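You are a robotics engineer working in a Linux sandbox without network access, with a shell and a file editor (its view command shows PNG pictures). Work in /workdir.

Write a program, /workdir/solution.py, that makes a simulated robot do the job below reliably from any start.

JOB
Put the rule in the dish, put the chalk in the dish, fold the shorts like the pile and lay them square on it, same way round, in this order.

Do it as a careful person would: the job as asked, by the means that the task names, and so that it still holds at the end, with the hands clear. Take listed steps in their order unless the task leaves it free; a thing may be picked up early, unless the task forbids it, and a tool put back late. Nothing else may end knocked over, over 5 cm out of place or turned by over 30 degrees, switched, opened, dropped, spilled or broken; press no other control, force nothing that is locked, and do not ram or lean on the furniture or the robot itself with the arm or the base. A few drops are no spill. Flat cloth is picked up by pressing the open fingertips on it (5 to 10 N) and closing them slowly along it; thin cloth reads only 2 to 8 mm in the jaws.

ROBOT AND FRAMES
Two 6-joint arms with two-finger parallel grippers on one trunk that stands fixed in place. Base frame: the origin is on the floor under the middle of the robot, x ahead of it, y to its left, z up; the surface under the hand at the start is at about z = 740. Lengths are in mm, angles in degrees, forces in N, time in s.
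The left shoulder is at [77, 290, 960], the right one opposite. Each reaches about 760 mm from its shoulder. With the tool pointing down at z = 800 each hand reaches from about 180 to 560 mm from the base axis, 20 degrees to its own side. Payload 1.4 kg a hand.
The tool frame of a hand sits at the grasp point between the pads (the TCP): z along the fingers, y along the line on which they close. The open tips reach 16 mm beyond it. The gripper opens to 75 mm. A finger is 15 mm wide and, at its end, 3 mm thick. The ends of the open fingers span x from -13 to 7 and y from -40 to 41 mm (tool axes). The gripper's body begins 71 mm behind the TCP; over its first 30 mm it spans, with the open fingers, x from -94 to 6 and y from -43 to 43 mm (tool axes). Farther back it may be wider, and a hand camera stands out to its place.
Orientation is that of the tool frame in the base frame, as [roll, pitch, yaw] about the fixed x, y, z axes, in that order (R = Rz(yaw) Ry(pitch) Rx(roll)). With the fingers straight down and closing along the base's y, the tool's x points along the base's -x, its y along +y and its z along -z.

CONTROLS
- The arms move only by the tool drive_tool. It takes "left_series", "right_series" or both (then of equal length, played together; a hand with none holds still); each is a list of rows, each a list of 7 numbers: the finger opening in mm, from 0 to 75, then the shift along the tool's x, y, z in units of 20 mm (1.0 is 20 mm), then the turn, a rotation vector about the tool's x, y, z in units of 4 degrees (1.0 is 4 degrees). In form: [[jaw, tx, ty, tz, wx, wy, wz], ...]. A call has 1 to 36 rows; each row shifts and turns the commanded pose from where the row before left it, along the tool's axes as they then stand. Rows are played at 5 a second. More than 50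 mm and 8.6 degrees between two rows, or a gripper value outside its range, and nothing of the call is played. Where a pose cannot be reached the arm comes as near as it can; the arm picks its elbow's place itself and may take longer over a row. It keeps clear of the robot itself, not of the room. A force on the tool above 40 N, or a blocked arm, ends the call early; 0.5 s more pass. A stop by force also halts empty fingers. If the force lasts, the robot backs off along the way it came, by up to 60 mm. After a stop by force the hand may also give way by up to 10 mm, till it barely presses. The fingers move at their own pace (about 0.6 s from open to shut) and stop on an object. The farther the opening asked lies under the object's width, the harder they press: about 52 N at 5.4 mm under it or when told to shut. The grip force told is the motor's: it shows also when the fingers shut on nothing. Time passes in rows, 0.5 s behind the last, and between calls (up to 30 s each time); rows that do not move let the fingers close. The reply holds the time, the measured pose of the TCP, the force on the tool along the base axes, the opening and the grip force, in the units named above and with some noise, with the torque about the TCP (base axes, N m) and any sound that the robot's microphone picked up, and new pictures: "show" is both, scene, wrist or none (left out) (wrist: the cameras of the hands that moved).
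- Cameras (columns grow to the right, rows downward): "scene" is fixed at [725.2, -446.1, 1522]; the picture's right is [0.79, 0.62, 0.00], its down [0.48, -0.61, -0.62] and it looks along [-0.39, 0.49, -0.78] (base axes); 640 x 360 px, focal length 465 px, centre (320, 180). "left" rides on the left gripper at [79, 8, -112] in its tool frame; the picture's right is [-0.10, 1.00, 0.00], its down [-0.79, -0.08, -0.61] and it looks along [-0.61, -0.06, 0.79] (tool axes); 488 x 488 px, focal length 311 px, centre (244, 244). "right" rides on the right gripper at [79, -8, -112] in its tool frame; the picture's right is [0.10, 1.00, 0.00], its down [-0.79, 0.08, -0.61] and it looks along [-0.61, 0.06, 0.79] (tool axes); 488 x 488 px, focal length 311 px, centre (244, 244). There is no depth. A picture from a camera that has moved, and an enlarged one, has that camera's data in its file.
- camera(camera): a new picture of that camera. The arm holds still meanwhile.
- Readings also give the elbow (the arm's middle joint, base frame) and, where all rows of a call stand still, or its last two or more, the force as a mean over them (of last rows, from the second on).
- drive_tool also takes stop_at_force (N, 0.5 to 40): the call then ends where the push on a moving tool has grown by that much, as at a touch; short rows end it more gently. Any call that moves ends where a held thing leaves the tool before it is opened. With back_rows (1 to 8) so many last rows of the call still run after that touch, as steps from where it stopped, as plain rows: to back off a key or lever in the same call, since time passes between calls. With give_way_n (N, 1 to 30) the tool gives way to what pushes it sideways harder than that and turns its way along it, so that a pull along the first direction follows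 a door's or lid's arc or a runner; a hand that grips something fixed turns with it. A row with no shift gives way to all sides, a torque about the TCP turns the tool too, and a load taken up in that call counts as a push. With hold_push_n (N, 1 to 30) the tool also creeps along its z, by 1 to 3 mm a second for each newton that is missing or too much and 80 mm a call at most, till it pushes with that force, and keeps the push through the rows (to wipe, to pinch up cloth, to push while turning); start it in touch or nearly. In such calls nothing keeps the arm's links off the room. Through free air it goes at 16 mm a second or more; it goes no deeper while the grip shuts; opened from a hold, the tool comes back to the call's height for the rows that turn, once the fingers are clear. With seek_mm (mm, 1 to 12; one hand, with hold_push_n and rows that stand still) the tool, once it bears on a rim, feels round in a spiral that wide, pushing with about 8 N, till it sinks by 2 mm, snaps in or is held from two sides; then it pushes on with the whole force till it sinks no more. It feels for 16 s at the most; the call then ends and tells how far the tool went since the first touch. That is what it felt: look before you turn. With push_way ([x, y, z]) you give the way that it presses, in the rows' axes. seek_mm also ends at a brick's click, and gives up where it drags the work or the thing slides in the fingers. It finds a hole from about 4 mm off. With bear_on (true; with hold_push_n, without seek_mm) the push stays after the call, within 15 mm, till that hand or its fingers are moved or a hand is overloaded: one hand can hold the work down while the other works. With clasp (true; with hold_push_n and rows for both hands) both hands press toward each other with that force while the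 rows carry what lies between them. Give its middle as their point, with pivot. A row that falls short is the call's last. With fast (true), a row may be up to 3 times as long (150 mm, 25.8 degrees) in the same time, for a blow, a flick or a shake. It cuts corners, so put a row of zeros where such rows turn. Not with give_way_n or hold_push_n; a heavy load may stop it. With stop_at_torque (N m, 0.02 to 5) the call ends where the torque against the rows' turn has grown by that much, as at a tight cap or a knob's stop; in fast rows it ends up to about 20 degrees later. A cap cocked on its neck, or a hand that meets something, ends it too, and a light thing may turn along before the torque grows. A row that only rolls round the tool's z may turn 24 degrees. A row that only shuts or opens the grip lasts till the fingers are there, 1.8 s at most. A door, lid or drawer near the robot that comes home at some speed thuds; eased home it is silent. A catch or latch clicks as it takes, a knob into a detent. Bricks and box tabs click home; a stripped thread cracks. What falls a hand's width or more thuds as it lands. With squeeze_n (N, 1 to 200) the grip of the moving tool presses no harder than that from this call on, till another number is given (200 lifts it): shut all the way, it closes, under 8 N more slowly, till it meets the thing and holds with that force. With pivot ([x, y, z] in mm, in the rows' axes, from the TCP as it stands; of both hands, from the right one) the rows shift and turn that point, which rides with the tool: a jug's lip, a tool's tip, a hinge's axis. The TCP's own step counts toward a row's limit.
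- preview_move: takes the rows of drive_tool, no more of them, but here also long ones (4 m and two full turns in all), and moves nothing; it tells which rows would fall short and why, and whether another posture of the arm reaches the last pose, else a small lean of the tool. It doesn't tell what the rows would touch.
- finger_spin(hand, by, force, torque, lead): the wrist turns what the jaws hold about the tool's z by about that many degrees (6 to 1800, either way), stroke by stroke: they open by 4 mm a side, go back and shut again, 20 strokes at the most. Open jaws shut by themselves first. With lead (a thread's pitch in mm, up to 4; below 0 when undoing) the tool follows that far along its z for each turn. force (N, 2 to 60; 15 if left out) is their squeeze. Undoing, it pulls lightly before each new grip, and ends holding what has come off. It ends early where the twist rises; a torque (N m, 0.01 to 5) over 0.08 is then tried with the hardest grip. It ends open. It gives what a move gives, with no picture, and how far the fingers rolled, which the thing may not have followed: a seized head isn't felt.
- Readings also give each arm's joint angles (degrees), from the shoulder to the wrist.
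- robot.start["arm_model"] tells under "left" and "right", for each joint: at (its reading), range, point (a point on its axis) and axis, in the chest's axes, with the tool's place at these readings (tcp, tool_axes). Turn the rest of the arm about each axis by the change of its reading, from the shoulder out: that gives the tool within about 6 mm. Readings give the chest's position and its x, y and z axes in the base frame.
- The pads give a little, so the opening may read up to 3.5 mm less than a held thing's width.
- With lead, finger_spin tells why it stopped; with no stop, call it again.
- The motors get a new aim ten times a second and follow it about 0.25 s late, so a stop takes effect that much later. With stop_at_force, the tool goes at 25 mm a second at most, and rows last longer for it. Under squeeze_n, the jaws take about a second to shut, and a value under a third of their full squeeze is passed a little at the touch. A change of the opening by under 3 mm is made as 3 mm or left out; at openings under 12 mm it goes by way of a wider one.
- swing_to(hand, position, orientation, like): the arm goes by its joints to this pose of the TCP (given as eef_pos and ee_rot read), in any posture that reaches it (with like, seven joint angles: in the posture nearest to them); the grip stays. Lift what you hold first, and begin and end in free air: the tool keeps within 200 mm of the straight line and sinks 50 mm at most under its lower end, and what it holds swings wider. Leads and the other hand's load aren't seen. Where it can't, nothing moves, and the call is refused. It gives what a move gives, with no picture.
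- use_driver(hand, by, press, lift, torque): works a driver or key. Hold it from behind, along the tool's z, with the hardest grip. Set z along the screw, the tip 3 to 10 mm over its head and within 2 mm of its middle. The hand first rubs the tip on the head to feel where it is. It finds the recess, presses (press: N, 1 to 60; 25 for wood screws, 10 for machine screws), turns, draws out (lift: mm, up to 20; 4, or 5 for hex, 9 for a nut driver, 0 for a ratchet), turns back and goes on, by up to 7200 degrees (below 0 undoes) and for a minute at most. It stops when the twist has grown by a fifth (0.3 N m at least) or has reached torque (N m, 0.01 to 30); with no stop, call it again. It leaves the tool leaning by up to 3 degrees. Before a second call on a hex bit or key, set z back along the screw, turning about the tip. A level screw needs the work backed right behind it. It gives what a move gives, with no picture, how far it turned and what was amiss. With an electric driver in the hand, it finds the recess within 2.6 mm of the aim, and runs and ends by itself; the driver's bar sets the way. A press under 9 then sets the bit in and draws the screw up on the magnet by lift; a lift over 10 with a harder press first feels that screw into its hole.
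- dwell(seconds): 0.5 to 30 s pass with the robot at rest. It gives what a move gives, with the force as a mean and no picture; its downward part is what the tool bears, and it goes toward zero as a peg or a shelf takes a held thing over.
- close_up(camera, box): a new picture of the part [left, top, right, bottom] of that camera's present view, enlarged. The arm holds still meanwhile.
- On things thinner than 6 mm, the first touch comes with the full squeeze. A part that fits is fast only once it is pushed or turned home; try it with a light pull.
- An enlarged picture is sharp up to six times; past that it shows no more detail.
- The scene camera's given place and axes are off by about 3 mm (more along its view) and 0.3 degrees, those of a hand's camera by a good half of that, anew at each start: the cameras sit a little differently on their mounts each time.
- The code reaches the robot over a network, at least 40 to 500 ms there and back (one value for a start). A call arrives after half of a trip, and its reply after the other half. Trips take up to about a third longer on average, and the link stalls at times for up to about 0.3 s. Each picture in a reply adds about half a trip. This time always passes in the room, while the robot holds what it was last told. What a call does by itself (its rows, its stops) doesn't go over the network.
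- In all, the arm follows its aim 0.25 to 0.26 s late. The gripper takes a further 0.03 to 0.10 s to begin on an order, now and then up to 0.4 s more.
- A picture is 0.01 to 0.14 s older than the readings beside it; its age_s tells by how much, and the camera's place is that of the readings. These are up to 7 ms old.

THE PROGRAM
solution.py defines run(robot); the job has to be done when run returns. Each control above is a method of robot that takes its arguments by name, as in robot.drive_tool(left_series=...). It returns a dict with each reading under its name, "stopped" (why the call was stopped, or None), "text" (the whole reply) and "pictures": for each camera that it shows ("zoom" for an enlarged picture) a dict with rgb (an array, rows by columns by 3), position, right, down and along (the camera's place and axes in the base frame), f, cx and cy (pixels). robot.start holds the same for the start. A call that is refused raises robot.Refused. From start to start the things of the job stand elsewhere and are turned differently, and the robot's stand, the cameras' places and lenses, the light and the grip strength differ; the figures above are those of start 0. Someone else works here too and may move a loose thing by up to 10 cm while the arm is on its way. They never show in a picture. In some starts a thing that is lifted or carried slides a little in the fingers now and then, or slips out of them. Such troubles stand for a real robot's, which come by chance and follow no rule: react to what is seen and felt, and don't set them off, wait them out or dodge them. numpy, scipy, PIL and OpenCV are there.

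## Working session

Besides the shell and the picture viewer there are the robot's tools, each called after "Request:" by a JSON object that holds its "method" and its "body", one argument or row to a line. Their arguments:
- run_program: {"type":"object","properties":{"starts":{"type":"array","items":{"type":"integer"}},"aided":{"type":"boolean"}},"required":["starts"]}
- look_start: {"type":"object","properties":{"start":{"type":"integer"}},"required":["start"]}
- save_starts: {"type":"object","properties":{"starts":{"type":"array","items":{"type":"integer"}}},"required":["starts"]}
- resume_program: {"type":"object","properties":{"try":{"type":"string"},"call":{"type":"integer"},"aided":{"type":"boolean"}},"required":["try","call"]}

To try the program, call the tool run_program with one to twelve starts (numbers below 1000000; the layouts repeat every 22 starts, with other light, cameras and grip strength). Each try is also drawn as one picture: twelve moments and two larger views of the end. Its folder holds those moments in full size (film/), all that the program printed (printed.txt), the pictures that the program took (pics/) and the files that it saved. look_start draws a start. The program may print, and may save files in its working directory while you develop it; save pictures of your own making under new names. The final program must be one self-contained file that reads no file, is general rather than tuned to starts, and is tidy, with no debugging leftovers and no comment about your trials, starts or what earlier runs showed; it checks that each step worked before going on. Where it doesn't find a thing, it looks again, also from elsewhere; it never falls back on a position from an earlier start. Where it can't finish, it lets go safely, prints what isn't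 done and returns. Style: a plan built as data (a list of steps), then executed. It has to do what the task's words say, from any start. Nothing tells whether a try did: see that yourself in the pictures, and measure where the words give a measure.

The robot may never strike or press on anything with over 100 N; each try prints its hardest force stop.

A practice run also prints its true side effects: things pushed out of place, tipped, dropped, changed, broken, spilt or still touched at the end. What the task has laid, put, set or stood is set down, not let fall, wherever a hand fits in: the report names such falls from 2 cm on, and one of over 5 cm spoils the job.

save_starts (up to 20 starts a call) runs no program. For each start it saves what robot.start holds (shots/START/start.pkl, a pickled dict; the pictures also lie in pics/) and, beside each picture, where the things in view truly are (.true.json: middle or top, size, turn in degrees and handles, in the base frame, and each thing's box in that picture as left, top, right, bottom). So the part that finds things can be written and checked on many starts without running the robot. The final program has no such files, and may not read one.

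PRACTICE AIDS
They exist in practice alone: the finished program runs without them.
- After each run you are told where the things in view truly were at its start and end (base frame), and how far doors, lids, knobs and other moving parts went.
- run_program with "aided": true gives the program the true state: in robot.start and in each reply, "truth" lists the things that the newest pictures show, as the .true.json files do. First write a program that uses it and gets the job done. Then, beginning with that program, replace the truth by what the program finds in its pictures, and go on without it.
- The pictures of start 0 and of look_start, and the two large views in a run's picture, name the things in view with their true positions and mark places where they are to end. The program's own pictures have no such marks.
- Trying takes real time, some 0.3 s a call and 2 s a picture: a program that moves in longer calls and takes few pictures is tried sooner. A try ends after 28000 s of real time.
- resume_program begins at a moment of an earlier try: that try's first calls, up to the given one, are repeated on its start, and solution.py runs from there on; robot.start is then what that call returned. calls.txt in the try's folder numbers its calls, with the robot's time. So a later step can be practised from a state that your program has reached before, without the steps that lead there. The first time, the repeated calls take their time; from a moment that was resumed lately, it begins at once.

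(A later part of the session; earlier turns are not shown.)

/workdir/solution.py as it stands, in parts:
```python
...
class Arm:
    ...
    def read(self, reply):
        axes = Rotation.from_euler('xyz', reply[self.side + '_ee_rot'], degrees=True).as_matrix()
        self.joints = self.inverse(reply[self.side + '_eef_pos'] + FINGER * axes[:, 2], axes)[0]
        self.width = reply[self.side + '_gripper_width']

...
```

```bash
cd /workdir && cat src/b_arm.py src/d_hands.py
```

```text
# ---------------------------------------------------------------- arms

class Arm:
    """Kinematics and state of one arm.

    Its error is what the readings leave out: a shift and turn of its foot, an offset of each
    joint, and a shift and turn of its camera. The joints also sag under the hand's weight.
    """

    spread = np.r_[7, 4, 2, np.radians([.4, 1.2, .6, .1, 1.2, .3, 2, 1.7, 2]), [1.5] * 3, np.radians([.2] * 3)]
    jitter = np.r_[[.8] * 3, np.radians([.12] * 3)]
    softness = np.radians([0, .23, -.32, .96, .79, 1.74]) / 300      # per mm of lever
    camera, gaze = np.array([79., 0., -128.]), np.array([-.39, 0., .92])      # from the tips, tool axes
    hull = np.array([[106, y, -138] for y in (-25, 25)] + [[-44, y, -216] for y in (-45, 45)]
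                    + [[x, y, -87] for x in (-94, 6) for y in (-43, 43)], float)

    def __init__(self, start, side):
        model = start['arm_model'][side]
        real = norm(model['axis']) > .5
        chest = UP * round(start['chest position'][2])
        axis = np.array(model['axis'])[real]
        axis /= norm(axis)[:, None]
        point = np.array(model['point'])[real] + chest
        self.side, self.error, self.tints = side, np.zeros(18), []
        self.limits = np.radians(model['range'])[real]
        self.foot, self.screws = free_screws(point[0]), np.c_[axis, np.cross(point, axis)]
        self.home_joints = np.radians(model['at'])[real]
        self.home_axes = Rotation.from_matrix(np.transpose(model['tool_axes'])).as_matrix()
        self.home_tip = model['tcp'] + chest + FINGER * self.home_axes[:, 2]

        wrist = point[5] + axis[5] * (axis[5] @ (point[4] - point[5]))
        self.wrist = self.home_axes.T @ (wrist - self.home_tip)
        self.base, self.knots = point[0, :2], point[1:4]
        self.shoulder = norm(point[1, :2] - self.base), point[1, 2]
        self.links = norm(np.diff([point[1], point[2], point[3], wrist], axis=0))
        fingers = self.home_axes[:, 2]
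        self.senses = np.sign([axis[0, 2], 1, 1, 1, axis[4] @ np.cross(fingers, axis[1]), axis[5] @ fingers])
        self.zeros = np.zeros(6)
        self.zeros = self.home_joints - self.inverse(self.home_tip, self.home_axes)[0]
        self.read(start)
        self.command = self.joints

    def read(self, reply):
        axes = Rotation.from_euler('xyz', reply[self.side + '_ee_rot'], degrees=True).as_matrix()
        self.joints = self.inverse(reply[self.side + '_eef_pos'] + FINGER * axes[:, 2], axes)[0]
        self.width = reply[self.side + '_gripper_width']

    def forward(self, joints):
        turn, shift, _ = chain(self.screws, joints - self.home_joints)
        return turn @ self.home_tip + shift, turn @ self.home_axes

    def inverse(self, tip, axes):
        """Joint angles for (stacked) poses, and how many mm of stretch the arm has left."""
        wrist = tip + axes @ self.wrist
        swivel = np.arctan2(wrist[..., 1] - self.base[1], wrist[..., 0] - self.base[0])
        out = np.stack([np.cos(swivel), np.sin(swivel), 0 * swivel], -1)
        fingers = axes[..., 2]
        pitch = np.arctan2((fingers * out).sum(-1), -fingers[..., 2])
        swing = np.arcsin(np.clip((fingers * np.cross(UP, out)).sum(-1), -1, 1))
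        hinge = out * np.cos(pitch)[..., None] + UP * np.sin(pitch)[..., None]
        roll = np.arctan2((axes[..., 1] * hinge).sum(-1), -(axes[..., 0] * hinge).sum(-1))
        upper, fore, hand = self.links
        ahead = norm(wrist[..., :2] - self.base) - self.shoulder[0] - hand * np.sin(pitch)
        above = wrist[..., 2] - self.shoulder[1] + hand * np.cos(pitch)
        span = np.hypot(ahead, above)
        elbow = np.arccos(np.clip((span ** 2 - upper ** 2 - fore ** 2) / (2 * upper * fore), -1, 1))
        lean = np.arctan2(ahead, above) - np.arctan2(fore * np.sin(elbow), upper + fore * np.cos(elbow))
        joints = np.stack([swivel, lean, elbow, np.pi - pitch - lean - elbow, swing, roll], -1)
        return wrap(joints * self.senses + self.zeros, 2 * np.pi), upper + fore - span

    def solve(self, tip, axes):
        """The readings at which the hand truly has this pose, and the room (mm or degrees) to a limit."""
        turn, shift, _ = chain(self.foot, self.error[:6])
        joints, stretch = self.inverse((tip - shift) @ turn, turn.T @ axes)
        joints = joints - self.error[6:12]
        room = np.degrees(np.minimum(joints - self.limits[:, 0], self.limits[:, 1] - joints))
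        return joints, np.minimum(room.min(-1), stretch)

    def sag(self, joints):
        turn, shift, screws = chain(self.screws, joints - self.home_joints)
        return -self.softness * (np.cross(screws[:, :3], turn @ self.home_tip + shift) + screws[:, 3:])[:, 2]

    def true(self, joints):
        """The pose that the hand truly has at these readings."""
        turn, shift, _ = chain(self.foot, self.error[:6])
        tip, axes = self.forward(joints + self.error[6:12] + self.sag(joints))
        return Pose(turn @ tip + shift, turn @ axes, None)

    def rebase(self, shift):
        """Notes that the commanded pose lies elsewhere than was thought."""
        tip, axes = self.forward(self.command)
        self.command = self.inverse(tip + shift, axes)[0]

    def camera_chain(self, place):
        """The screws through which the error moves the camera as it now stands, and their sag."""
        turn, _, screws = chain(self.screws, self.joints - self.home_joints)
        axes = (turn @ self.home_axes).T
        mount = np.block([[np.zeros((3, 3)), axes], [axes, np.cross(place, axes)]])
        return np.r_[self.foot, screws, mount], np.r_[np.zeros(6), self.sag(self.joints), np.zeros(6)]

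    def lean(self, tip, yaw, pitch=0., roll=0., level=1., bent=.5, room=8., floor=TABLE + 18):
        """The pitch and roll nearest to the given ones with which the hand gets to tip, or None.

        Against the pitch, the roll counts level times and a lack of spare stretch bent times.
        The hand's body stays above floor.
        """
        pitches, rolls = (grid.ravel() for grid in np.meshgrid(pitch + np.arange(-60, 61, 2.),
                                                               roll + np.arange(-60, 61, 2.)))
        axes = tool_axes(yaw, pitches, rolls)
        x, _, z = (tip + self.hull @ axes.transpose(0, 2, 1)).T
        fits = (self.solve(tip, axes)[1] > room) & (z > np.where(x < PLATE[0], PLATE[1], floor)).all(0)
        costs = (pitches - pitch) ** 2 + level * (rolls - roll) ** 2 + bent * self.strain(tip, axes) ** 2
        best = np.where(fits, costs, np.inf).argmin()
        return (pitches[best], rolls[best]) if fits.any() else None

    def strain(self, tip, axes):
        """How much of its spare stretch the arm lacks at (stacked) poses, truly or by its readings."""
        turn, shift, _ = chain(self.foot, self.error[:6])
        stretch = np.minimum(self.inverse(tip, axes)[1], self.inverse((tip - shift) @ turn, turn.T @ axes)[1])
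        return np.maximum(SPARE_STRETCH - stretch, 0)

    def inward(self, tip):
        return raised(Frame(self.base, heading(self.base - tip[:2])).u, 0)

    def eased(self, pose):
        """A pose drawn in till the arm has its spare stretch."""
        return pose._replace(tip=pose.tip + self.strain(*pose[:2]) * self.inward(pose.tip))

    def reach(self, tip, yaw, pitch=0., roll=0., jaw=None, short=0, **terms):
        """A pose at tip that leans as nearly as asked. If need be, it stays short of tip by up to that much."""
        for near in tip + np.outer(range(0, short + 1, 5), self.inward(tip)):
            lean = self.lean(near, yaw, pitch, roll, **terms)
            if lean:
                return Pose(near, tool_axes(yaw, *lean), jaw)
        raise Failed(f'the {self.side} hand cannot reach {tip.round()}')

    def aim(self, target, place, other):
        """A pose in free air, clear of the other arm, whose camera looks at target from near place, or None."""
        yaws, pitches, rolls, scales = (grid.ravel() for grid in np.meshgrid(
            np.arange(-180, 180, 10.), np.arange(-45, 46, 7.5), np.arange(-45, 46, 7.5), [.8, 1., 1.25, 1.6]))
        axes = tool_axes(yaws, pitches, rolls)
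        cameras = target - axes @ self.gaze * (norm(place - target) * scales)[:, None]
        tips = cameras - axes @ self.camera
        joints, room = self.solve(tips, axes)
        parts = np.stack([tips, cameras, tips + axes @ self.wrist])
        free = ((room > 12) & (parts[..., 2] > TABLE + 120).all(0) & (parts[..., 0] > PLATE[0] + 30).all(0)
                & (cKDTree(other.balls()[:, :3]).query(parts)[0] > 170).all(0))
        best = np.where(free, norm(cameras - place) + 12 * norm(joints - self.joints), np.inf).argmin()
        return Pose(tips[best], axes[best], 75.) if free.any() else None

    def balls(self):
        """Spheres (x, y, z, radius) that roughly cover the arm as it now stands."""
        knots = [turn @ point + shift for count, point in enumerate(self.knots, 1)
                 for turn, shift, _ in [chain(self.screws[:count], self.joints - self.home_joints)]]
        tip, axes = self.forward(self.joints)
        knots += [tip + axes @ self.wrist, tip + axes @ [-44, 0, -150]]
        limbs = raised(np.linspace(knots[:-1], knots[1:], 9).reshape(-1, 3), 48.)
        back = np.tile(np.linspace(0, 110, 16), 2)
        radii, signs = 5 + .2 * back, np.repeat([1, -1], 16)
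        fingers = np.c_[-.08 * back, signs * (self.width / 2 + radii - 4), -back, radii]
        hand = np.r_[fingers, [[-12, y, -105, 30] for y in range(-45, 46, 15)]]
        return np.r_[limbs, np.c_[tip + hand[:, :3] @ axes.T, hand[:, 3]]]

    def between(self, first, last, count, by_joints):
        """The joint readings along a way in count equal parts, both ends included."""
        parts = np.linspace(0, 1, count + 1)[:, None]
        if by_joints:
            way = self.solve(*first[:2])[0] * (1 - parts) + self.solve(*last[:2])[0] * parts
        else:
            turn = Rotation.from_matrix(first.axes.T @ last.axes).as_rotvec()
            axes = first.axes @ Rotation.from_rotvec(turn * parts).as_matrix()
            way = self.solve(first.tip * (1 - parts) + last.tip * parts, axes)[0]
        way = way - self.sag(way[0]) * (1 - parts) - self.sag(way[-1]) * parts
        return np.clip(way, self.limits[:, 0] + .02, self.limits[:, 1] - .02)

    def steps(self, way):
        """The shifts (mm) and turns (degrees) of the TCP, in its own axes, along joint readings."""
        tips, axes = map(np.array, zip(*map(self.forward, way)))
        shifts = np.einsum('nji,nj->ni', axes[:-1], np.diff(tips - FINGER * axes[..., 2], axis=0))
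        return shifts, Rotation.from_matrix(axes[:-1].transpose(0, 2, 1) @ axes[1:]).as_rotvec(degrees=True)

    def count(self, first, last, step, by_joints):
        """How many rows of at most step mm a way takes."""
        shifts, turns = self.steps(self.between(first, last, 12, by_joints))
        return int(12 * max(norm(shifts).max() / step, norm(turns).max() / 7)) + 1


# ---------------------------------------------------------------- moving

class Hands:
    """Moves both arms in true poses and takes pictures."""

    def __init__(self, robot):
        self.robot, self.scene = robot, FixedCamera()
        self.arms = {side: Arm(robot.start, side) for side in SIDES}
        self.jaws = {side: 75. for side in SIDES}

    def pose(self, side):
        return self.arms[side].true(self.arms[side].joints)

    def aimed(self, side):
        """The pose that a hand was last told to take."""
        return self.arms[side].true(self.arms[side].command)

    def holds(self, side, least=1.):
        return self.jaws[side] == 0 and self.arms[side].width > least

    def look(self, *cameras):
        balls = np.vstack([arm.balls() for arm in self.arms.values()])
        return [Sight(self.robot.camera(camera=name)['pictures'][name], self.arms.get(name, self.scene), balls)
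                for name in cameras]

    def look_at(self, side, target, offset):
        """Takes a picture of target from about that far off, if the hand can get there."""
        pose = self.arms[side].aim(target, target + offset, self.arms[SIDES[side == 'left']])
        if pose is None:
            return []
        self.travel(**{side: pose})
        return self.look(side)

    def play(self, rows, **options):
        """Plays rows of any number. Tells why they stopped early, if so."""
        for first in range(0, len(next(iter(rows.values()))), 36):
            reply = self.robot.drive_tool(**{side + '_series': series[first:first + 36]
                                             for side, series in rows.items()}, **options)
            for arm in self.arms.values():
                arm.read(reply)
            if reply['stopped']:
                break
        for arm in map(self.arms.get, rows):
            if reply['stopped'] or 'out of reach' in reply['text'] and np.abs(arm.joints - arm.command).max() > .07:
                arm.command = arm.joints
            elif 'hold_push_n' in options:
                arm.rebase(UP * (arm.forward(arm.joints)[0] - arm.forward(arm.command)[0]))
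        return reply['stopped']

    def move(self, keys, step=30., by_joints=False, rest=0, **options):
        """Drives the hands through their lists of key poses, in step, then lets them rest for some rows."""
        keys = {side: [self.aimed(side), *poses] for side, poses in keys.items()}
        counts = np.max([[self.arms[side].count(first, last, step, by_joints) for first, last in zip(poses, poses[1:])]
                         for side, poses in keys.items()], axis=0)
        rows = {}
        for side, poses in keys.items():
            arm, way, jaws = self.arms[side], [self.arms[side].command], []
            for first, last, count in zip(poses, poses[1:], counts):
                self.jaws[side] = self.jaws[side] if last.jaw is None else float(last.jaw)
                way += list(arm.between(first, last, count, by_joints)[1:])
                jaws += [self.jaws[side]] * count
            shifts, turns = arm.steps(way + way[-1:] * rest)
            rows[side] = np.c_[jaws + jaws[-1:] * rest, shifts / 20, turns / 4].tolist()
            arm.command = way[-1]
        return self.play(rows, **options)

    def travel(self, **goals):
        """Swings the hands through free air. Pressing may have left their commands lower than was thought."""
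        for side in goals:
            sunk = self.aimed(side).tip[2] - self.pose(side).tip[2]
            if sunk > 9:
                self.arms[side].rebase(-sunk * UP)
        if self.move({side: [goal] for side, goal in goals.items()}, 38., by_joints=True):
            raise Failed('a hand was stopped on its way')

    def settle(self, step=30., **goals):
        """Goes straight to poses in free air, and makes up for what the soft joints stay behind."""
        for _ in range(3):
            stopped = self.move({side: [goal] for side, goal in goals.items()}, step, rest=3)
            misses = {side: self.pose(side).tip - goal.tip for side, goal in goals.items()}
            if stopped or max(map(norm, misses.values())) < 4.5:
                return stopped
            for side, miss in misses.items():
                self.arms[side].rebase(.6 * miss)

    def grip(self, side, jaw, rows=4, **options):
        self.jaws[side] = float(jaw)
        return self.play({side: [[self.jaws[side]] + [0.] * 6] * rows}, **options)

    def pressing(self, side, force):
        """The options of a call in which the hand presses down with this force."""
        return dict(hold_push_n=force, push_way=(-self.pose(side).axes[2]).tolist())

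    def touch(self, side, force):
        """Lets the hand sink until it bears on something. The lighter the push, the slower it sinks."""
        for _ in range(9):
            height = self.pose(side).tip[2]
            self.grip(side, self.jaws[side], 3 if force > 5 else 9, **self.pressing(side, force))
            if height - self.pose(side).tip[2] < 4:
                return
        raise Failed(f'the {side} hand finds nothing under it')

    def withdraw(self, *sides):
        """Draws open hands back along their fingers, and up."""
        for _ in range(2):
            if not self.move({side: [backed(self.aimed(side), 40, 15), backed(self.aimed(side), 60, 70)]
                              for side in sides}):
                return
        raise Failed('a hand does not come clear')

    def park(self, *sides):
        self.travel(**{side: Pose(np.array(PARKED[side][:3]), tool_axes(*PARKED[side][3:]), 75) for side in sides})
```

```bash
cd /workdir && cat src/f_cloth.py src/g_pile.py
```

```text
# ---------------------------------------------------------------- folding

# A place of the left side seam, how far the hand is turned there, and where that part of the shorts lies.
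Grip = namedtuple('Grip', 'along yaw frame')


def pinch(hands, side, force, highest):
    """Presses the open fingertips on cloth, unless they land on something higher, and closes them along it."""
    hands.touch(side, force)
    if hands.pose(side).tip[2] > highest:
        return False
    hands.grip(side, 0, 5, squeeze_n=20, **hands.pressing(side, force))
    return hands.holds(side)


def carry(hands, stations, step):
    """Moves hands that hold cloth through stations (a pose for each), and makes sure that they still do."""
    sides = list(stations[0])
    for pace in (step, step / 2, step / 2):
        stopped = hands.move({side: [station[side] for station in stations] for side in sides}, pace)
        if not all(hands.holds(side, .3) for side in sides):
            raise Failed('the cloth has slipped out of the fingers')
        if not stopped:
            return
        gaps = [sum(norm(station[side].tip - hands.pose(side).tip) for side in sides) for station in stations]
        stations = stations[np.argmin(gaps):]
    raise Failed('the cloth is held back')


def stroke(hands, side, start, shift):
    """Slides cloth over the table, by pressing open fingertips on it at the frame start."""
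    pose = hands.arms[side].reach(raised(start.origin, TABLE + 18), start.angle, jaw=75, level=20.)
    hands.travel(**{side: backed(pose, 30, 60)})
    hands.settle(**{side: pose})
    goal = hands.pose(side).tip[:2] + shift
    hands.touch(side, 8)
    for _ in range(4):
        rest = goal - hands.pose(side).tip[:2]
        if rest @ shift < 3 * norm(shift):
            break
        hands.move({side: [shifted(hands.aimed(side), rest)]}, 6., **hands.pressing(side, 8))
    hands.move({side: [Pose(hands.pose(side).tip + 10 * UP, hands.aimed(side).axes, None)]}, 15.)
    hands.withdraw(side)


def seam_place(job, side, inset=0.):
    """The frame at the place of the left side seam that a hand is to take, or that far within."""
    along, yaw, frame = job.grips[side]
    return frame.moved(along, job.shorts.side(along), yaw).moved(v=-inset)


def locate_grip(job, side, sights, off):
    """Fits a grip to its corner of the shorts, which is off by about that much, and keeps it in the hand's reach."""
    shorts, frame = job.shorts, job.grips[side].frame
    best = dict(left=shorts.hem + 55, right=shorts.waist - 72)[side]
    near = norm(shorts.points - [best, shorts.side(best)]) < 150
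    frame = track(sights, frame, [(shorts.points[near], shorts.normals[near])], TABLE + 4, first_gate=off + 15,
                  trust=(off, off, off / 6))[0]
    for along, yaw in product(np.arange(best, 0, -4 * np.sign(best)), (0, 10, 20)):
        job.grips[side] = Grip(along, yaw, frame)
        place = seam_place(job, side, 10)
        lean = job.hands.arms[side].lean(raised(place.origin, TABLE + 18), place.angle, 30, -2,
                                         level=30., floor=TABLE + 28)
        if lean and lean[1] <= 0:
            return


def gap_to_dish(job):
    """How far the dish stands from the place of the left hand."""
    rim = seam_place(job, 'left').local(border(job, DISH))
    return rim[np.abs(rim[:, 0]) < 25, 1].min(initial=np.inf)


def make_room(job):
    """Finds the shorts anew, and slides them till both hands can get at their left side seam."""
    hands, shorts = job.hands, job.shorts
    for _ in range(7):
        hands.park(*SIDES)
        sights = look_at_corners(hands, job.frame.world(shorts.points))
        job.frame = track(sights, job.frame, [(shorts.points, shorts.normals)], TABLE + 4, first_gate=110)[0]
        job.places[DISH] = spot(sights, DISH) or job.places[DISH]
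        for side in SIDES:
            job.grips[side] = Grip(0., 0., job.frame)
            locate_grip(job, side, sights, 30.)
        too_far, gap = shorts.waist - 112 - job.grips['right'].along, gap_to_dish(job)
        if too_far > 0:
            stroke(hands, 'left', job.frame.moved(-30, 75), -min(.6 * too_far + 10, 80) * job.frame.u)
        elif gap < FINGER_ROOM:
            stroke(hands, 'right', job.frame.moved(10, -70), (gap - FINGER_ROOM - 12) * job.frame.v)
        else:
            return
    raise Failed('the hands find no room at the side of the shorts')


def take_edge(job, side, pitch):
    """Pinches up the left side seam. Tells how much cloth there is between the grip and the middle line."""
    hands = job.hands
    for more in (0, 0, 0, 11, 11):
        opening, depth = 56 + more, EDGE_BITE[side] + more

        def above():
            place = seam_place(job, side, depth - opening / 2)
            return hands.arms[side].reach(raised(place.origin, TABLE + 18), place.angle, pitch, -2, opening,
                                          level=30., floor=TABLE + 28)

        hands.travel(**{side: backed(above(), 30, 70, 75)})
        locate_grip(job, side, hands.look(side), 12.)
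        hands.settle(**{side: above()})
        if pinch(hands, side, 7, TABLE + 14):
            hands.move({side: [backed(hands.aimed(side), 0, 25)]}, rest=2)
            if hands.holds(side, 1.5):
                return job.shorts.side(job.grips[side].along) - depth
        hands.grip(side, opening)
        hands.withdraw(side)
    raise Failed(f'the {side} hand gets no hold of the shorts')


def fold_lengthwise(job):
    """Lays the left half over the right half, by its side seam."""
    hands, shorts = job.hands, job.shorts
    span = {side: take_edge(job, side, pitch) for side, pitch in zip(SIDES, (-5, 30))}
    slack = dict(left=(-9, 5, 0), right=(13, -1, 0))

    def grips(frame, places, left_roll, *right_lean):
        """The poses of both hands, at places (shift along the seam, v, height) in a frame."""
        tips = {side: raised(frame.world([job.grips[side].along + u, v]), TABLE + height)
                for side, (u, v, height) in places.items()}
        return {side: hands.arms[side].reach(tips[side], frame.angle + yaw, pitch, roll, short=100)
                for side, (yaw, pitch, roll) in zip(SIDES, ((0, 2, left_roll), right_lean))}

    def lifted(out, up, slope):
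        """Both grips in one plane of that slope, the left one at these parts of its span."""
        way = np.array([0, np.cos(np.radians(slope)), np.sin(np.radians(slope))])
        return {side: span['left'] * np.array([0, out, up]) - (span['left'] - span[side]) * way for side in SIDES}

    def over(part):
        """That part of the way from above the middle line down to the right side seam."""
        arc = (1 + .4 * part * (1 - part)) * np.array([0, -part, 1 - part])
        return {side: (span[side] - 8) * arc + part * np.array(slack[side]) + 20 * UP for side in SIDES}

    # Lifting the seam slides the shorts to the left, where the left hand can follow them down again.
    # The right hand is turned outward meanwhile, so that the seam cannot catch on its camera.
    goal = Frame(*FOLDING_PLACE)
    midway = Frame((job.frame.origin + goal.origin) / 2, (job.frame.angle + goal.angle) / 2)
    carry(hands, [grips(job.frame, lifted(1, .36, 20), -10, 18, 30, 0),
                  grips(midway, lifted(.85, .71, 45), -35, 24, 30, 0),
                  grips(goal, lifted(.63, .95, 62), -50, 28, 30, 0)], 30.)
    carry(hands, [grips(goal, over(part), -65, 28, 30, -5) for part in (0, .25, .5)], 25.)
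    job.frame = track(hands.look(*SIDES, 'scene'), goal, [shorts.right_half()], TABLE + 4, first_gate=70)[0]
    carry(hands, [grips(job.frame, over(.75), -64, 24, 32, -15), grips(job.frame, over(1), -62, 20, 36, -25)], 15.)
    landing = grips(job.frame, over(1), -62, job.grips['right'].yaw + 4, 40, -25)
    hands.settle(**landing)

    # The strip that was in the jaws stands up: the open fingers stroke it outward and flat.
    lower_finger = dict(left=TABLE + 17, right=TABLE + 22)
    opened = {side: Pose(raised(pose.tip[:2], lower_finger[side] + 15 * abs(pose.axes[2, 1])), pose.axes, 30)
              for side, pose in landing.items()}
    hands.settle(**opened)
    hands.move({side: [shifted(pose, -70 * job.frame.v), shifted(pose, -80 * job.frame.v, 30)]
                for side, pose in opened.items()}, 12.)
    hands.withdraw(*SIDES)
    hands.park(*SIDES)


def locate_halved(job):
    """Finds where the halved shorts lie, and makes sure that they are halved."""
    hands, shorts = job.hands, job.shorts
    sights = []
    for side, target, offset in (('right', [-120, -260], [60, 0]), ('right', [220, -170], [-120, -20]),
                                 ('left', [180, -20], [-100, 20]), ('left', [-100, -40], [40, 20])):
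        sights += hands.look_at(side, raised(job.frame.world(target), TABLE), raised(offset @ job.frame.axes, 340))
        if target[0] * (side == 'right' or -1) > 0:
            hands.park(side)
    job.frame = track(sights, job.frame, [shorts.right_half()], TABLE + 4, first_gate=90)[0]
    outline = next((job.frame.local(patch) for patch in patches(sights, TABLE + 8)
                    if job.frame.local(patch.mean(0))[1] > -shorts.width), np.zeros((1, 2)))
    box = np.array([outline.min(0), outline.max(0)])
    if np.abs(box - [[shorts.hem, -shorts.width], [shorts.waist, 0]]).max() > 50:
        raise Failed('the shorts do not lie folded in half')


def make_way(job):
    """Slides the halved shorts away from the pile, if they lie too near it to be towed onto it."""
    lack = TOW_ROOM + job.frame.local(job.pile.frame.origin)[1]
    if lack > 0:
        stroke(job.hands, 'left', job.frame.moved(120, -60), (lack + 50) * job.frame.v)
        job.hands.park('left')
        job.frame = job.frame.moved(0, .75 * (lack + 50), (lack + 50) / 10)
        locate_halved(job)


def fold_across(job):
    """Lifts the halved shorts by the crease till the legs hang, and lays them back on their legs."""
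    hands, shorts, frame = job.hands, job.shorts, job.frame
    crease = shorts.waist - job.pile.length + 12
    legs = crease - shorts.hem
    places = dict(left=(crease + 3, -40), right=(crease - 3, 30 - shorts.side(crease)))
    pitch = dict(left=32, right=12)

    def grips(ahead, height, roll, jaw=None):
        return {side: hands.arms[side].reach(raised(frame.moved(u=ahead).world(places[side]), TABLE + height),
                                             frame.angle - 87, pitch[side], roll, jaw, level=1 + 20 * (roll == 0))
                for side in SIDES}

    hands.travel(**grips(0, 90, 0, 75))
    hands.settle(**grips(0, 28, 0))
    for side in SIDES:
        for _ in range(3):
            if pinch(hands, side, 12, TABLE + 30):
                break
            hands.grip(side, 75)
            hands.settle(**{side: grips(0, 28, 0)[side]})
        else:
            raise Failed(f'the {side} hand gets no hold of the crease')
    carry(hands, [grips(ahead * legs, height * legs, roll)
                  for ahead, height, roll in ((.14, .3, 10), (.54, .7, 40), (.92, 1.06, 65))], 20.)
    carry(hands, [grips(ahead * legs, height * legs, roll)
                  for ahead, height, roll in ((.92, .93, 65), (.7, .75, 65), (.44, .5, 60), (.09, .14, 55))], 15.)
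    hands.move(dict(left=[backed(hands.aimed('left'), 0, 5, 40)]), rest=3)
    hands.withdraw('left')
    # A first short pull takes up the slack for the tow.
    carry(hands, [dict(right=shifted(hands.aimed('right'), [-20, -20] @ frame.axes))], 15.)
    job.frame = frame.moved(shorts.waist - 25, -20)


# ---------------------------------------------------------------- the pile
# Folded shorts have their frame where spine and waistband meet; u and v point away from them.

Pile = namedtuple('Pile', 'frame length top')


def straight_edges(shorts, spine=230):
    """That much of the spine of folded shorts, and the edge of their waistband."""
    return [straight([-spine, 0], [-12, 0]), straight([0, -12], [0, 12 - shorts.side(shorts.waist - 15)])]


def measure_pile(job):
    """Finds the pile: where its top pair lies, which way round, and how long it is folded."""
    hands, height, sights = job.hands, TABLE + 24, []

    def outline():
        return next((patch for patch in patches(sights, height)
                     if job.frame.local(patch.mean(0))[1] < -job.shorts.width - 50), None)

    for target in ((430, -750), (430, -600), (620, -700), (280, -820)):
        sights += hands.look_at('right', raised(target, height), [-130, 30, 380])
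        if outline() is not None:
            break
    else:
        raise Failed('the pile is not to be seen')
    for way in np.array([[1, 1], [1, -1], [-1, -1], [-1, 1]]):
        corner = outline()[(outline() @ way).argmax()]
        sights += hands.look_at('right', raised(corner - 40 * way, height), raised([-60, 40] - 50 * way, 360))
    middle, _, angle = cv2.minAreaRect(outline().astype(np.float32))
    # The folded pair leaves one corner of its rectangle empty: beside the waistband, away from the spine.
    frame = min((Frame(middle, wrap(angle + turn)) for turn in range(0, 360, 90)),
                key=lambda frame: (frame.local(outline()) @ [1, -1]).max())
    if abs(wrap(frame.angle - job.frame.angle)) > 45:
        raise Failed('the pile is turned too far for the shorts to be laid on it the same way round')
    frame = frame.moved(*frame.local(outline()).max(0))
    for edge, offset in (([-130, -30], [-30, -100]), ([-30, -90], [-140, 0]), ([-40, -40], [-100, -90])):
        sights += hands.look_at('right', raised(frame.world(edge), height), raised(offset @ frame.axes, 330))
    frame, _, height = track(sights, frame, straight_edges(job.shorts), height - 4, rise=1.5, least_slope=.05)
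    local = frame.local(outline())
    job.pile = Pile(frame.moved(3, 6, 1.3), 3 - np.median(local[outward(local)[:, 0] < -.9, 0]), height + 11)


def watch_folded(job, slant, trust, above=340):
    """Brings the frame of the towed shorts up to date, and tells how unsure it is.

    They swing more than they stretch, so trust is given along and across their diagonal of this slant.
    """
    hands, diagonal = job.hands, Frame([0, 0], slant)
    target, base = job.frame.world([-50, -60]), hands.arms['left'].base
    place = base + (target - base) * min(560 / norm(target - base), .9)
    sights = hands.look_at('left', raised(target, TABLE), raised(place - target, above)) + hands.look('scene')
    edges = [tuple(map(diagonal.local, edge)) for edge in straight_edges(job.shorts, 150)]
    frame, unsure, _ = track(sights, job.frame.moved(turn=slant), edges, TABLE + 9, doubt=4., rise=3., trust=trust)
    job.frame = frame.moved(turn=-slant)
    return unsure


def locate_folded(job):
    """Finds the folded shorts, and makes sure that they are as long as those on the pile."""
    tip = job.hands.pose('right').tip
    for above in (340, 440, 260):
        unsure = watch_folded(job, heading(-job.frame.local(tip)), (40., 40., 5.), above)
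        if unsure[:2].max() < 15 and abs(28 - job.frame.local(tip)[0] - job.pile.length) < 40:
            return
    raise Failed('the shorts do not lie folded like the pile')


def plan_tow(start, angle, grip, goal, base):
    """The way of a grip that tows folded shorts like a trailer into the goal frame: its points and their turn.

    grip is the place of the grip in the frame of the shorts. The pull sways to either side to steer them,
    but a wide sway, or one toward the end, warps them more than it turns them.
    """
    corners = np.array([[0, 0], [-280, 0], [-280, -290], [0, -200]])
    progress = np.linspace(goal.local(start)[1], grip[1], 31)
    climb = np.diff(np.interp(progress, [-145, -65], [TRAILER_CLIMB, 0]))
    late = np.interp(progress[1:], [-230, -170], [1, 0])
    steering = np.interp(progress[1:], [-185, -150], [.78, 1])

    def tow(choice):
        length, sways = choice[0] / 30, np.interp(np.linspace(0, 4, 30), range(5), choice[1:])
        aside = np.sin(np.radians(sways))
        turns = climb + steering * np.degrees(length * aside / (1 + .8 * aside ** 2) / TRAILER_LENGTH)
        pulls = np.radians(angle + np.cumsum(turns) - turns / 2 + heading(grip) + TRAILER_SKEW + sways)
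        points = start + length * np.cumsum(np.c_[np.cos(pulls), np.sin(pulls)], axis=0)
        return points, angle + np.cumsum(turns), sways

    def faults(choice):
        points, angles, sways = tow(choice)
        misses = Frame(points[-1], angles[-1]).world(corners - grip) - goal.world(corners)
        u, v = goal.local(points).T
        foul = np.maximum(HEM_CLEARANCE - u, 0) * np.interp(v, [-70, -30, 10, 50], [0, 1, 1, 0])
        return np.r_[misses.ravel(), foul / 4, np.maximum(norm(points - base) - TOW_REACH, 0) / 2,
                     choice[1:] / 14, np.diff(choice[1:]) / 20, late * sways * np.sqrt(choice[0]) / 90]

    first = np.r_[norm(goal.world(grip) - start) + 1, np.zeros(5)]
    return tow(least_squares(faults, first, bounds=([0] + [-55] * 5, [2000] + [55] * 5), x_scale=10.).x)[:2]


def tow_station(job, point, angle):
    """The pose of the towing hand at a point of its way: high enough to lift the crease over the pile's edge."""
    height = np.interp(-job.pile.frame.local(point)[1], [-190, -40, 120, 230],
                       [TABLE + 28, TABLE + 95, TABLE + 95, job.pile.top + 28])
    return dict(right=job.hands.arms['right'].reach(raised(point, height), angle - 88, 12, 55,
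                                                    short=40, floor=height + 10, room=5))


def lay_on_pile(job):
    """Tows the folded shorts by the outer end of their crease up onto the pile, stretch by stretch."""
    hands, pile, swing = job.hands, job.pile.frame, 0.
    tip, base = hands.pose('right').tip, hands.arms['right'].base
    grips = [job.frame.local(tip)]
    stretch = norm(pile.world([-250, -250]) - base)
    aim = pile.moved(*(np.interp(stretch, list(TOW_AIMS), part) for part in zip(*TOW_AIMS.values())))
    for _ in range(20):
        swing = max(swing, wrap(job.frame.angle - pile.angle))
        slant = heading(-np.mean(grips, 0))
        grip = Frame([0, 0], slant).world([-norm(np.mean(grips, 0)) - 4, 0])
        points, angles = plan_tow(tip[:2], heading(job.frame.origin - tip[:2]) - slant, grip,
                                  aim.moved(v=-TOW_WARP * swing), base)
        pace = norm(points[1] - points[0])
        is_last = pace * len(points) < 70
        end = (len(points) if is_last else int(min(70 / pace, len(points) / 2))) - 1
        stations = [tow_station(job, points[index], angles[index]) for index in range(end, -1, -int(20 / pace) - 1)]
        carry(hands, stations[::-1], 22.)
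        if is_last:
            hands.settle(**stations[0])
            hands.move(dict(right=[backed(hands.aimed('right'), 0, 5, 40)]), rest=3)
            hands.withdraw('right')
            hands.park(*SIDES)
            return
        tip = hands.pose('right').tip
        angle = heading(Frame(points[end], angles[end]).world(-grip) - tip[:2]) - slant
        drawn_up = max(tip[2] - TABLE - 50, 0) / 2      # lifted cloth spans less ground
        job.frame = Frame(tip[:2], angle).moved(*grip * (drawn_up / norm(grip) - 1))
        if norm(job.frame.origin - pile.origin) > 110:
            watch_folded(job, slant, (8., 10., 3.))
            if tip[2] < TABLE + 45:
                grips.append(job.frame.local(tip))
    raise Failed('the shorts do not get onto the pile')


def check_pile(job):
    """Makes sure that the shorts lie square on the pile. Seen aslant across them, their edges hide those below."""
    pile, height, sights = job.pile.frame, job.pile.top + 14, []
    for edge, offset in (([-130, -40], [0, -200]), ([-40, -100], [-200, 0]), ([-60, -60], [-170, -170])):
        sights += job.hands.look_at('right', raised(pile.world(edge), height), raised(offset @ pile.axes, 260))
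    job.hands.park('right')
    frame, unsure, _ = track(sights, pile, straight_edges(job.shorts), height, rise=3., least_slope=.4)
    job.frame = frame.moved(6, 4, 1.5)      # seen so, the edges seem to lie this far within
    spine, waistband = (pile.local(job.frame.world(points)) for points, _ in straight_edges(job.shorts))
    overhang = np.r_[spine[:, 1], waistband[:, 0]]
    if unsure[:2].max() > 15 or overhang.min() < -29 or overhang.max() > 19:
        raise Failed('the shorts do not lie square on the pile')
```

```bash
cd /workdir && rm -rf dev/src_096 && cp -r src dev/src_096 && cat src/*.py > solution.py && python3 dev/lint.py solution.py; python3 -c "import ast;ast.parse(open('solution.py').read())"; awk 'length>120' solution.py | wc -l; grep -n "truth\|open(\|print(" solution.py; cat dev/judge.py; head -c 900 dev/j091.txt
```

```text
unused local .0 in genexpr
unused local .0 in genexpr
unused local .0 in genexpr
unused local .0 in genexpr
unused local .0 in genexpr
unused local .0 in genexpr
unused local .0 in genexpr
unused local .0 in genexpr
unused local .0 in genexpr
unused local .0 in genexpr
unused local .0 in genexpr
unused local balls in look
unused local first in play
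unused local step in move
unused local thing in spot
unused local z in spot
unused local sights in find
unused local .0 in genexpr
unused local .0 in genexpr
unused local .0 in genexpr
unused local lower_finger in fold_lengthwise
unused local frame in grips
unused local tips in grips
unused local out in lifted
unused local up in lifted
unused local way in lifted
unused local arc in over
unused local .0 in genexpr
unused local legs in fold_across
unused local ahead in grips
unused local height in grips
unused local roll in grips
unused local jaw in grips
unused local .0 in genexpr
unused local .0 in genexpr
unused local diagonal in watch_folded
unused local .0 in genexpr
unused local .0 in genexpr
unused local .0 in genexpr
unused globals {'run'}
unused methods []
unused attrs set()
long [] 1357
0
1344:            print(f'The {side} hand is not clear: {trouble}')
1353:            print(f'Stopped, because {trouble}. Not done: ' + '; '.join(step.words for step in PLAN[index:]) + '.')
1356:    print('The job is done.')
exec(open('/workdir/dev/off.py').read())
# start: dish(x,y,yaw) rule(x,y,yaw) chalk(x,y,yaw) own corners + neck (xy), pile (x,y,yaw)
D=eval(open(sys.argv[1]).read())
for s,(dish,rule,chalk,own,pile) in D.items():
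    f=Frame(pile[:2],pile[2]+90).moved(139,158.5); O=f.local(np.array(own,float)); d=Frame(dish[:2],dish[2]+90); m=[]
    for t,p in ((RULE,rule),(CHALK,chalk)):
        c=d.local(Frame(p[:2],p[2]).world(np.array([[1,1],[1,-1],[-1,1],[-1,-1]])*[t.length/2,t.width/2])); m.append(int((np.array([85,60])-np.abs(c)).min()))
    print(s,'dish margins',m,'| own',O.round().astype(int).tolist(),'| out: waist %.0f spine(neck) %.0f hem %.0f'%(O[:,0].max(),O[4,1],-317-O[:,1].min()))
{533:((287,146,-92),(284,124,-3),(288,173,177),[[572,-917],[577,-955],[631,-822],[623,-825],[603,-637]],(495,-812,-82)),
541:((379,224,-97),(374,200,-8),(387,248,173),[[525,-859],[538,-892],[612,-783],[605,-759],[608,-584]],(472,-729,-91)),
544:((280,179,-94),(277,157,-3),(290,207,-3),[[495,-918],[509,-940],[589,-828],[582,-827],[604,-637]],(456,-772,-96)),
546:((346,335,-91),(344,315,0),(348,360,179),[[542,-724],[560,-762],[619,-666],[614,-639],[634,-469]],(489,-598,-97)),
547:((245,120,-95),(254,98,176),(260,147,175),[[454,-945],[472,-950],[532,-837],[526,-860],[535,-663]],(392,-803,-88)),
548:((318,181,-79),(319,158,-168),(318,203,-168),[[457,-927],[467,-965],[542,-846],[536,-841],[546,-654]],(409,-798,-88)),
550:((311,161,-105),(302,142,165),(319,184,-16),[[464,-914],[472,-934],[538,-816],[525,-819],[529,-628]],(391,-780,-86)),
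552:((293,205,-95),(291,182,-6),(297,229,-4),[[550,-874]
```

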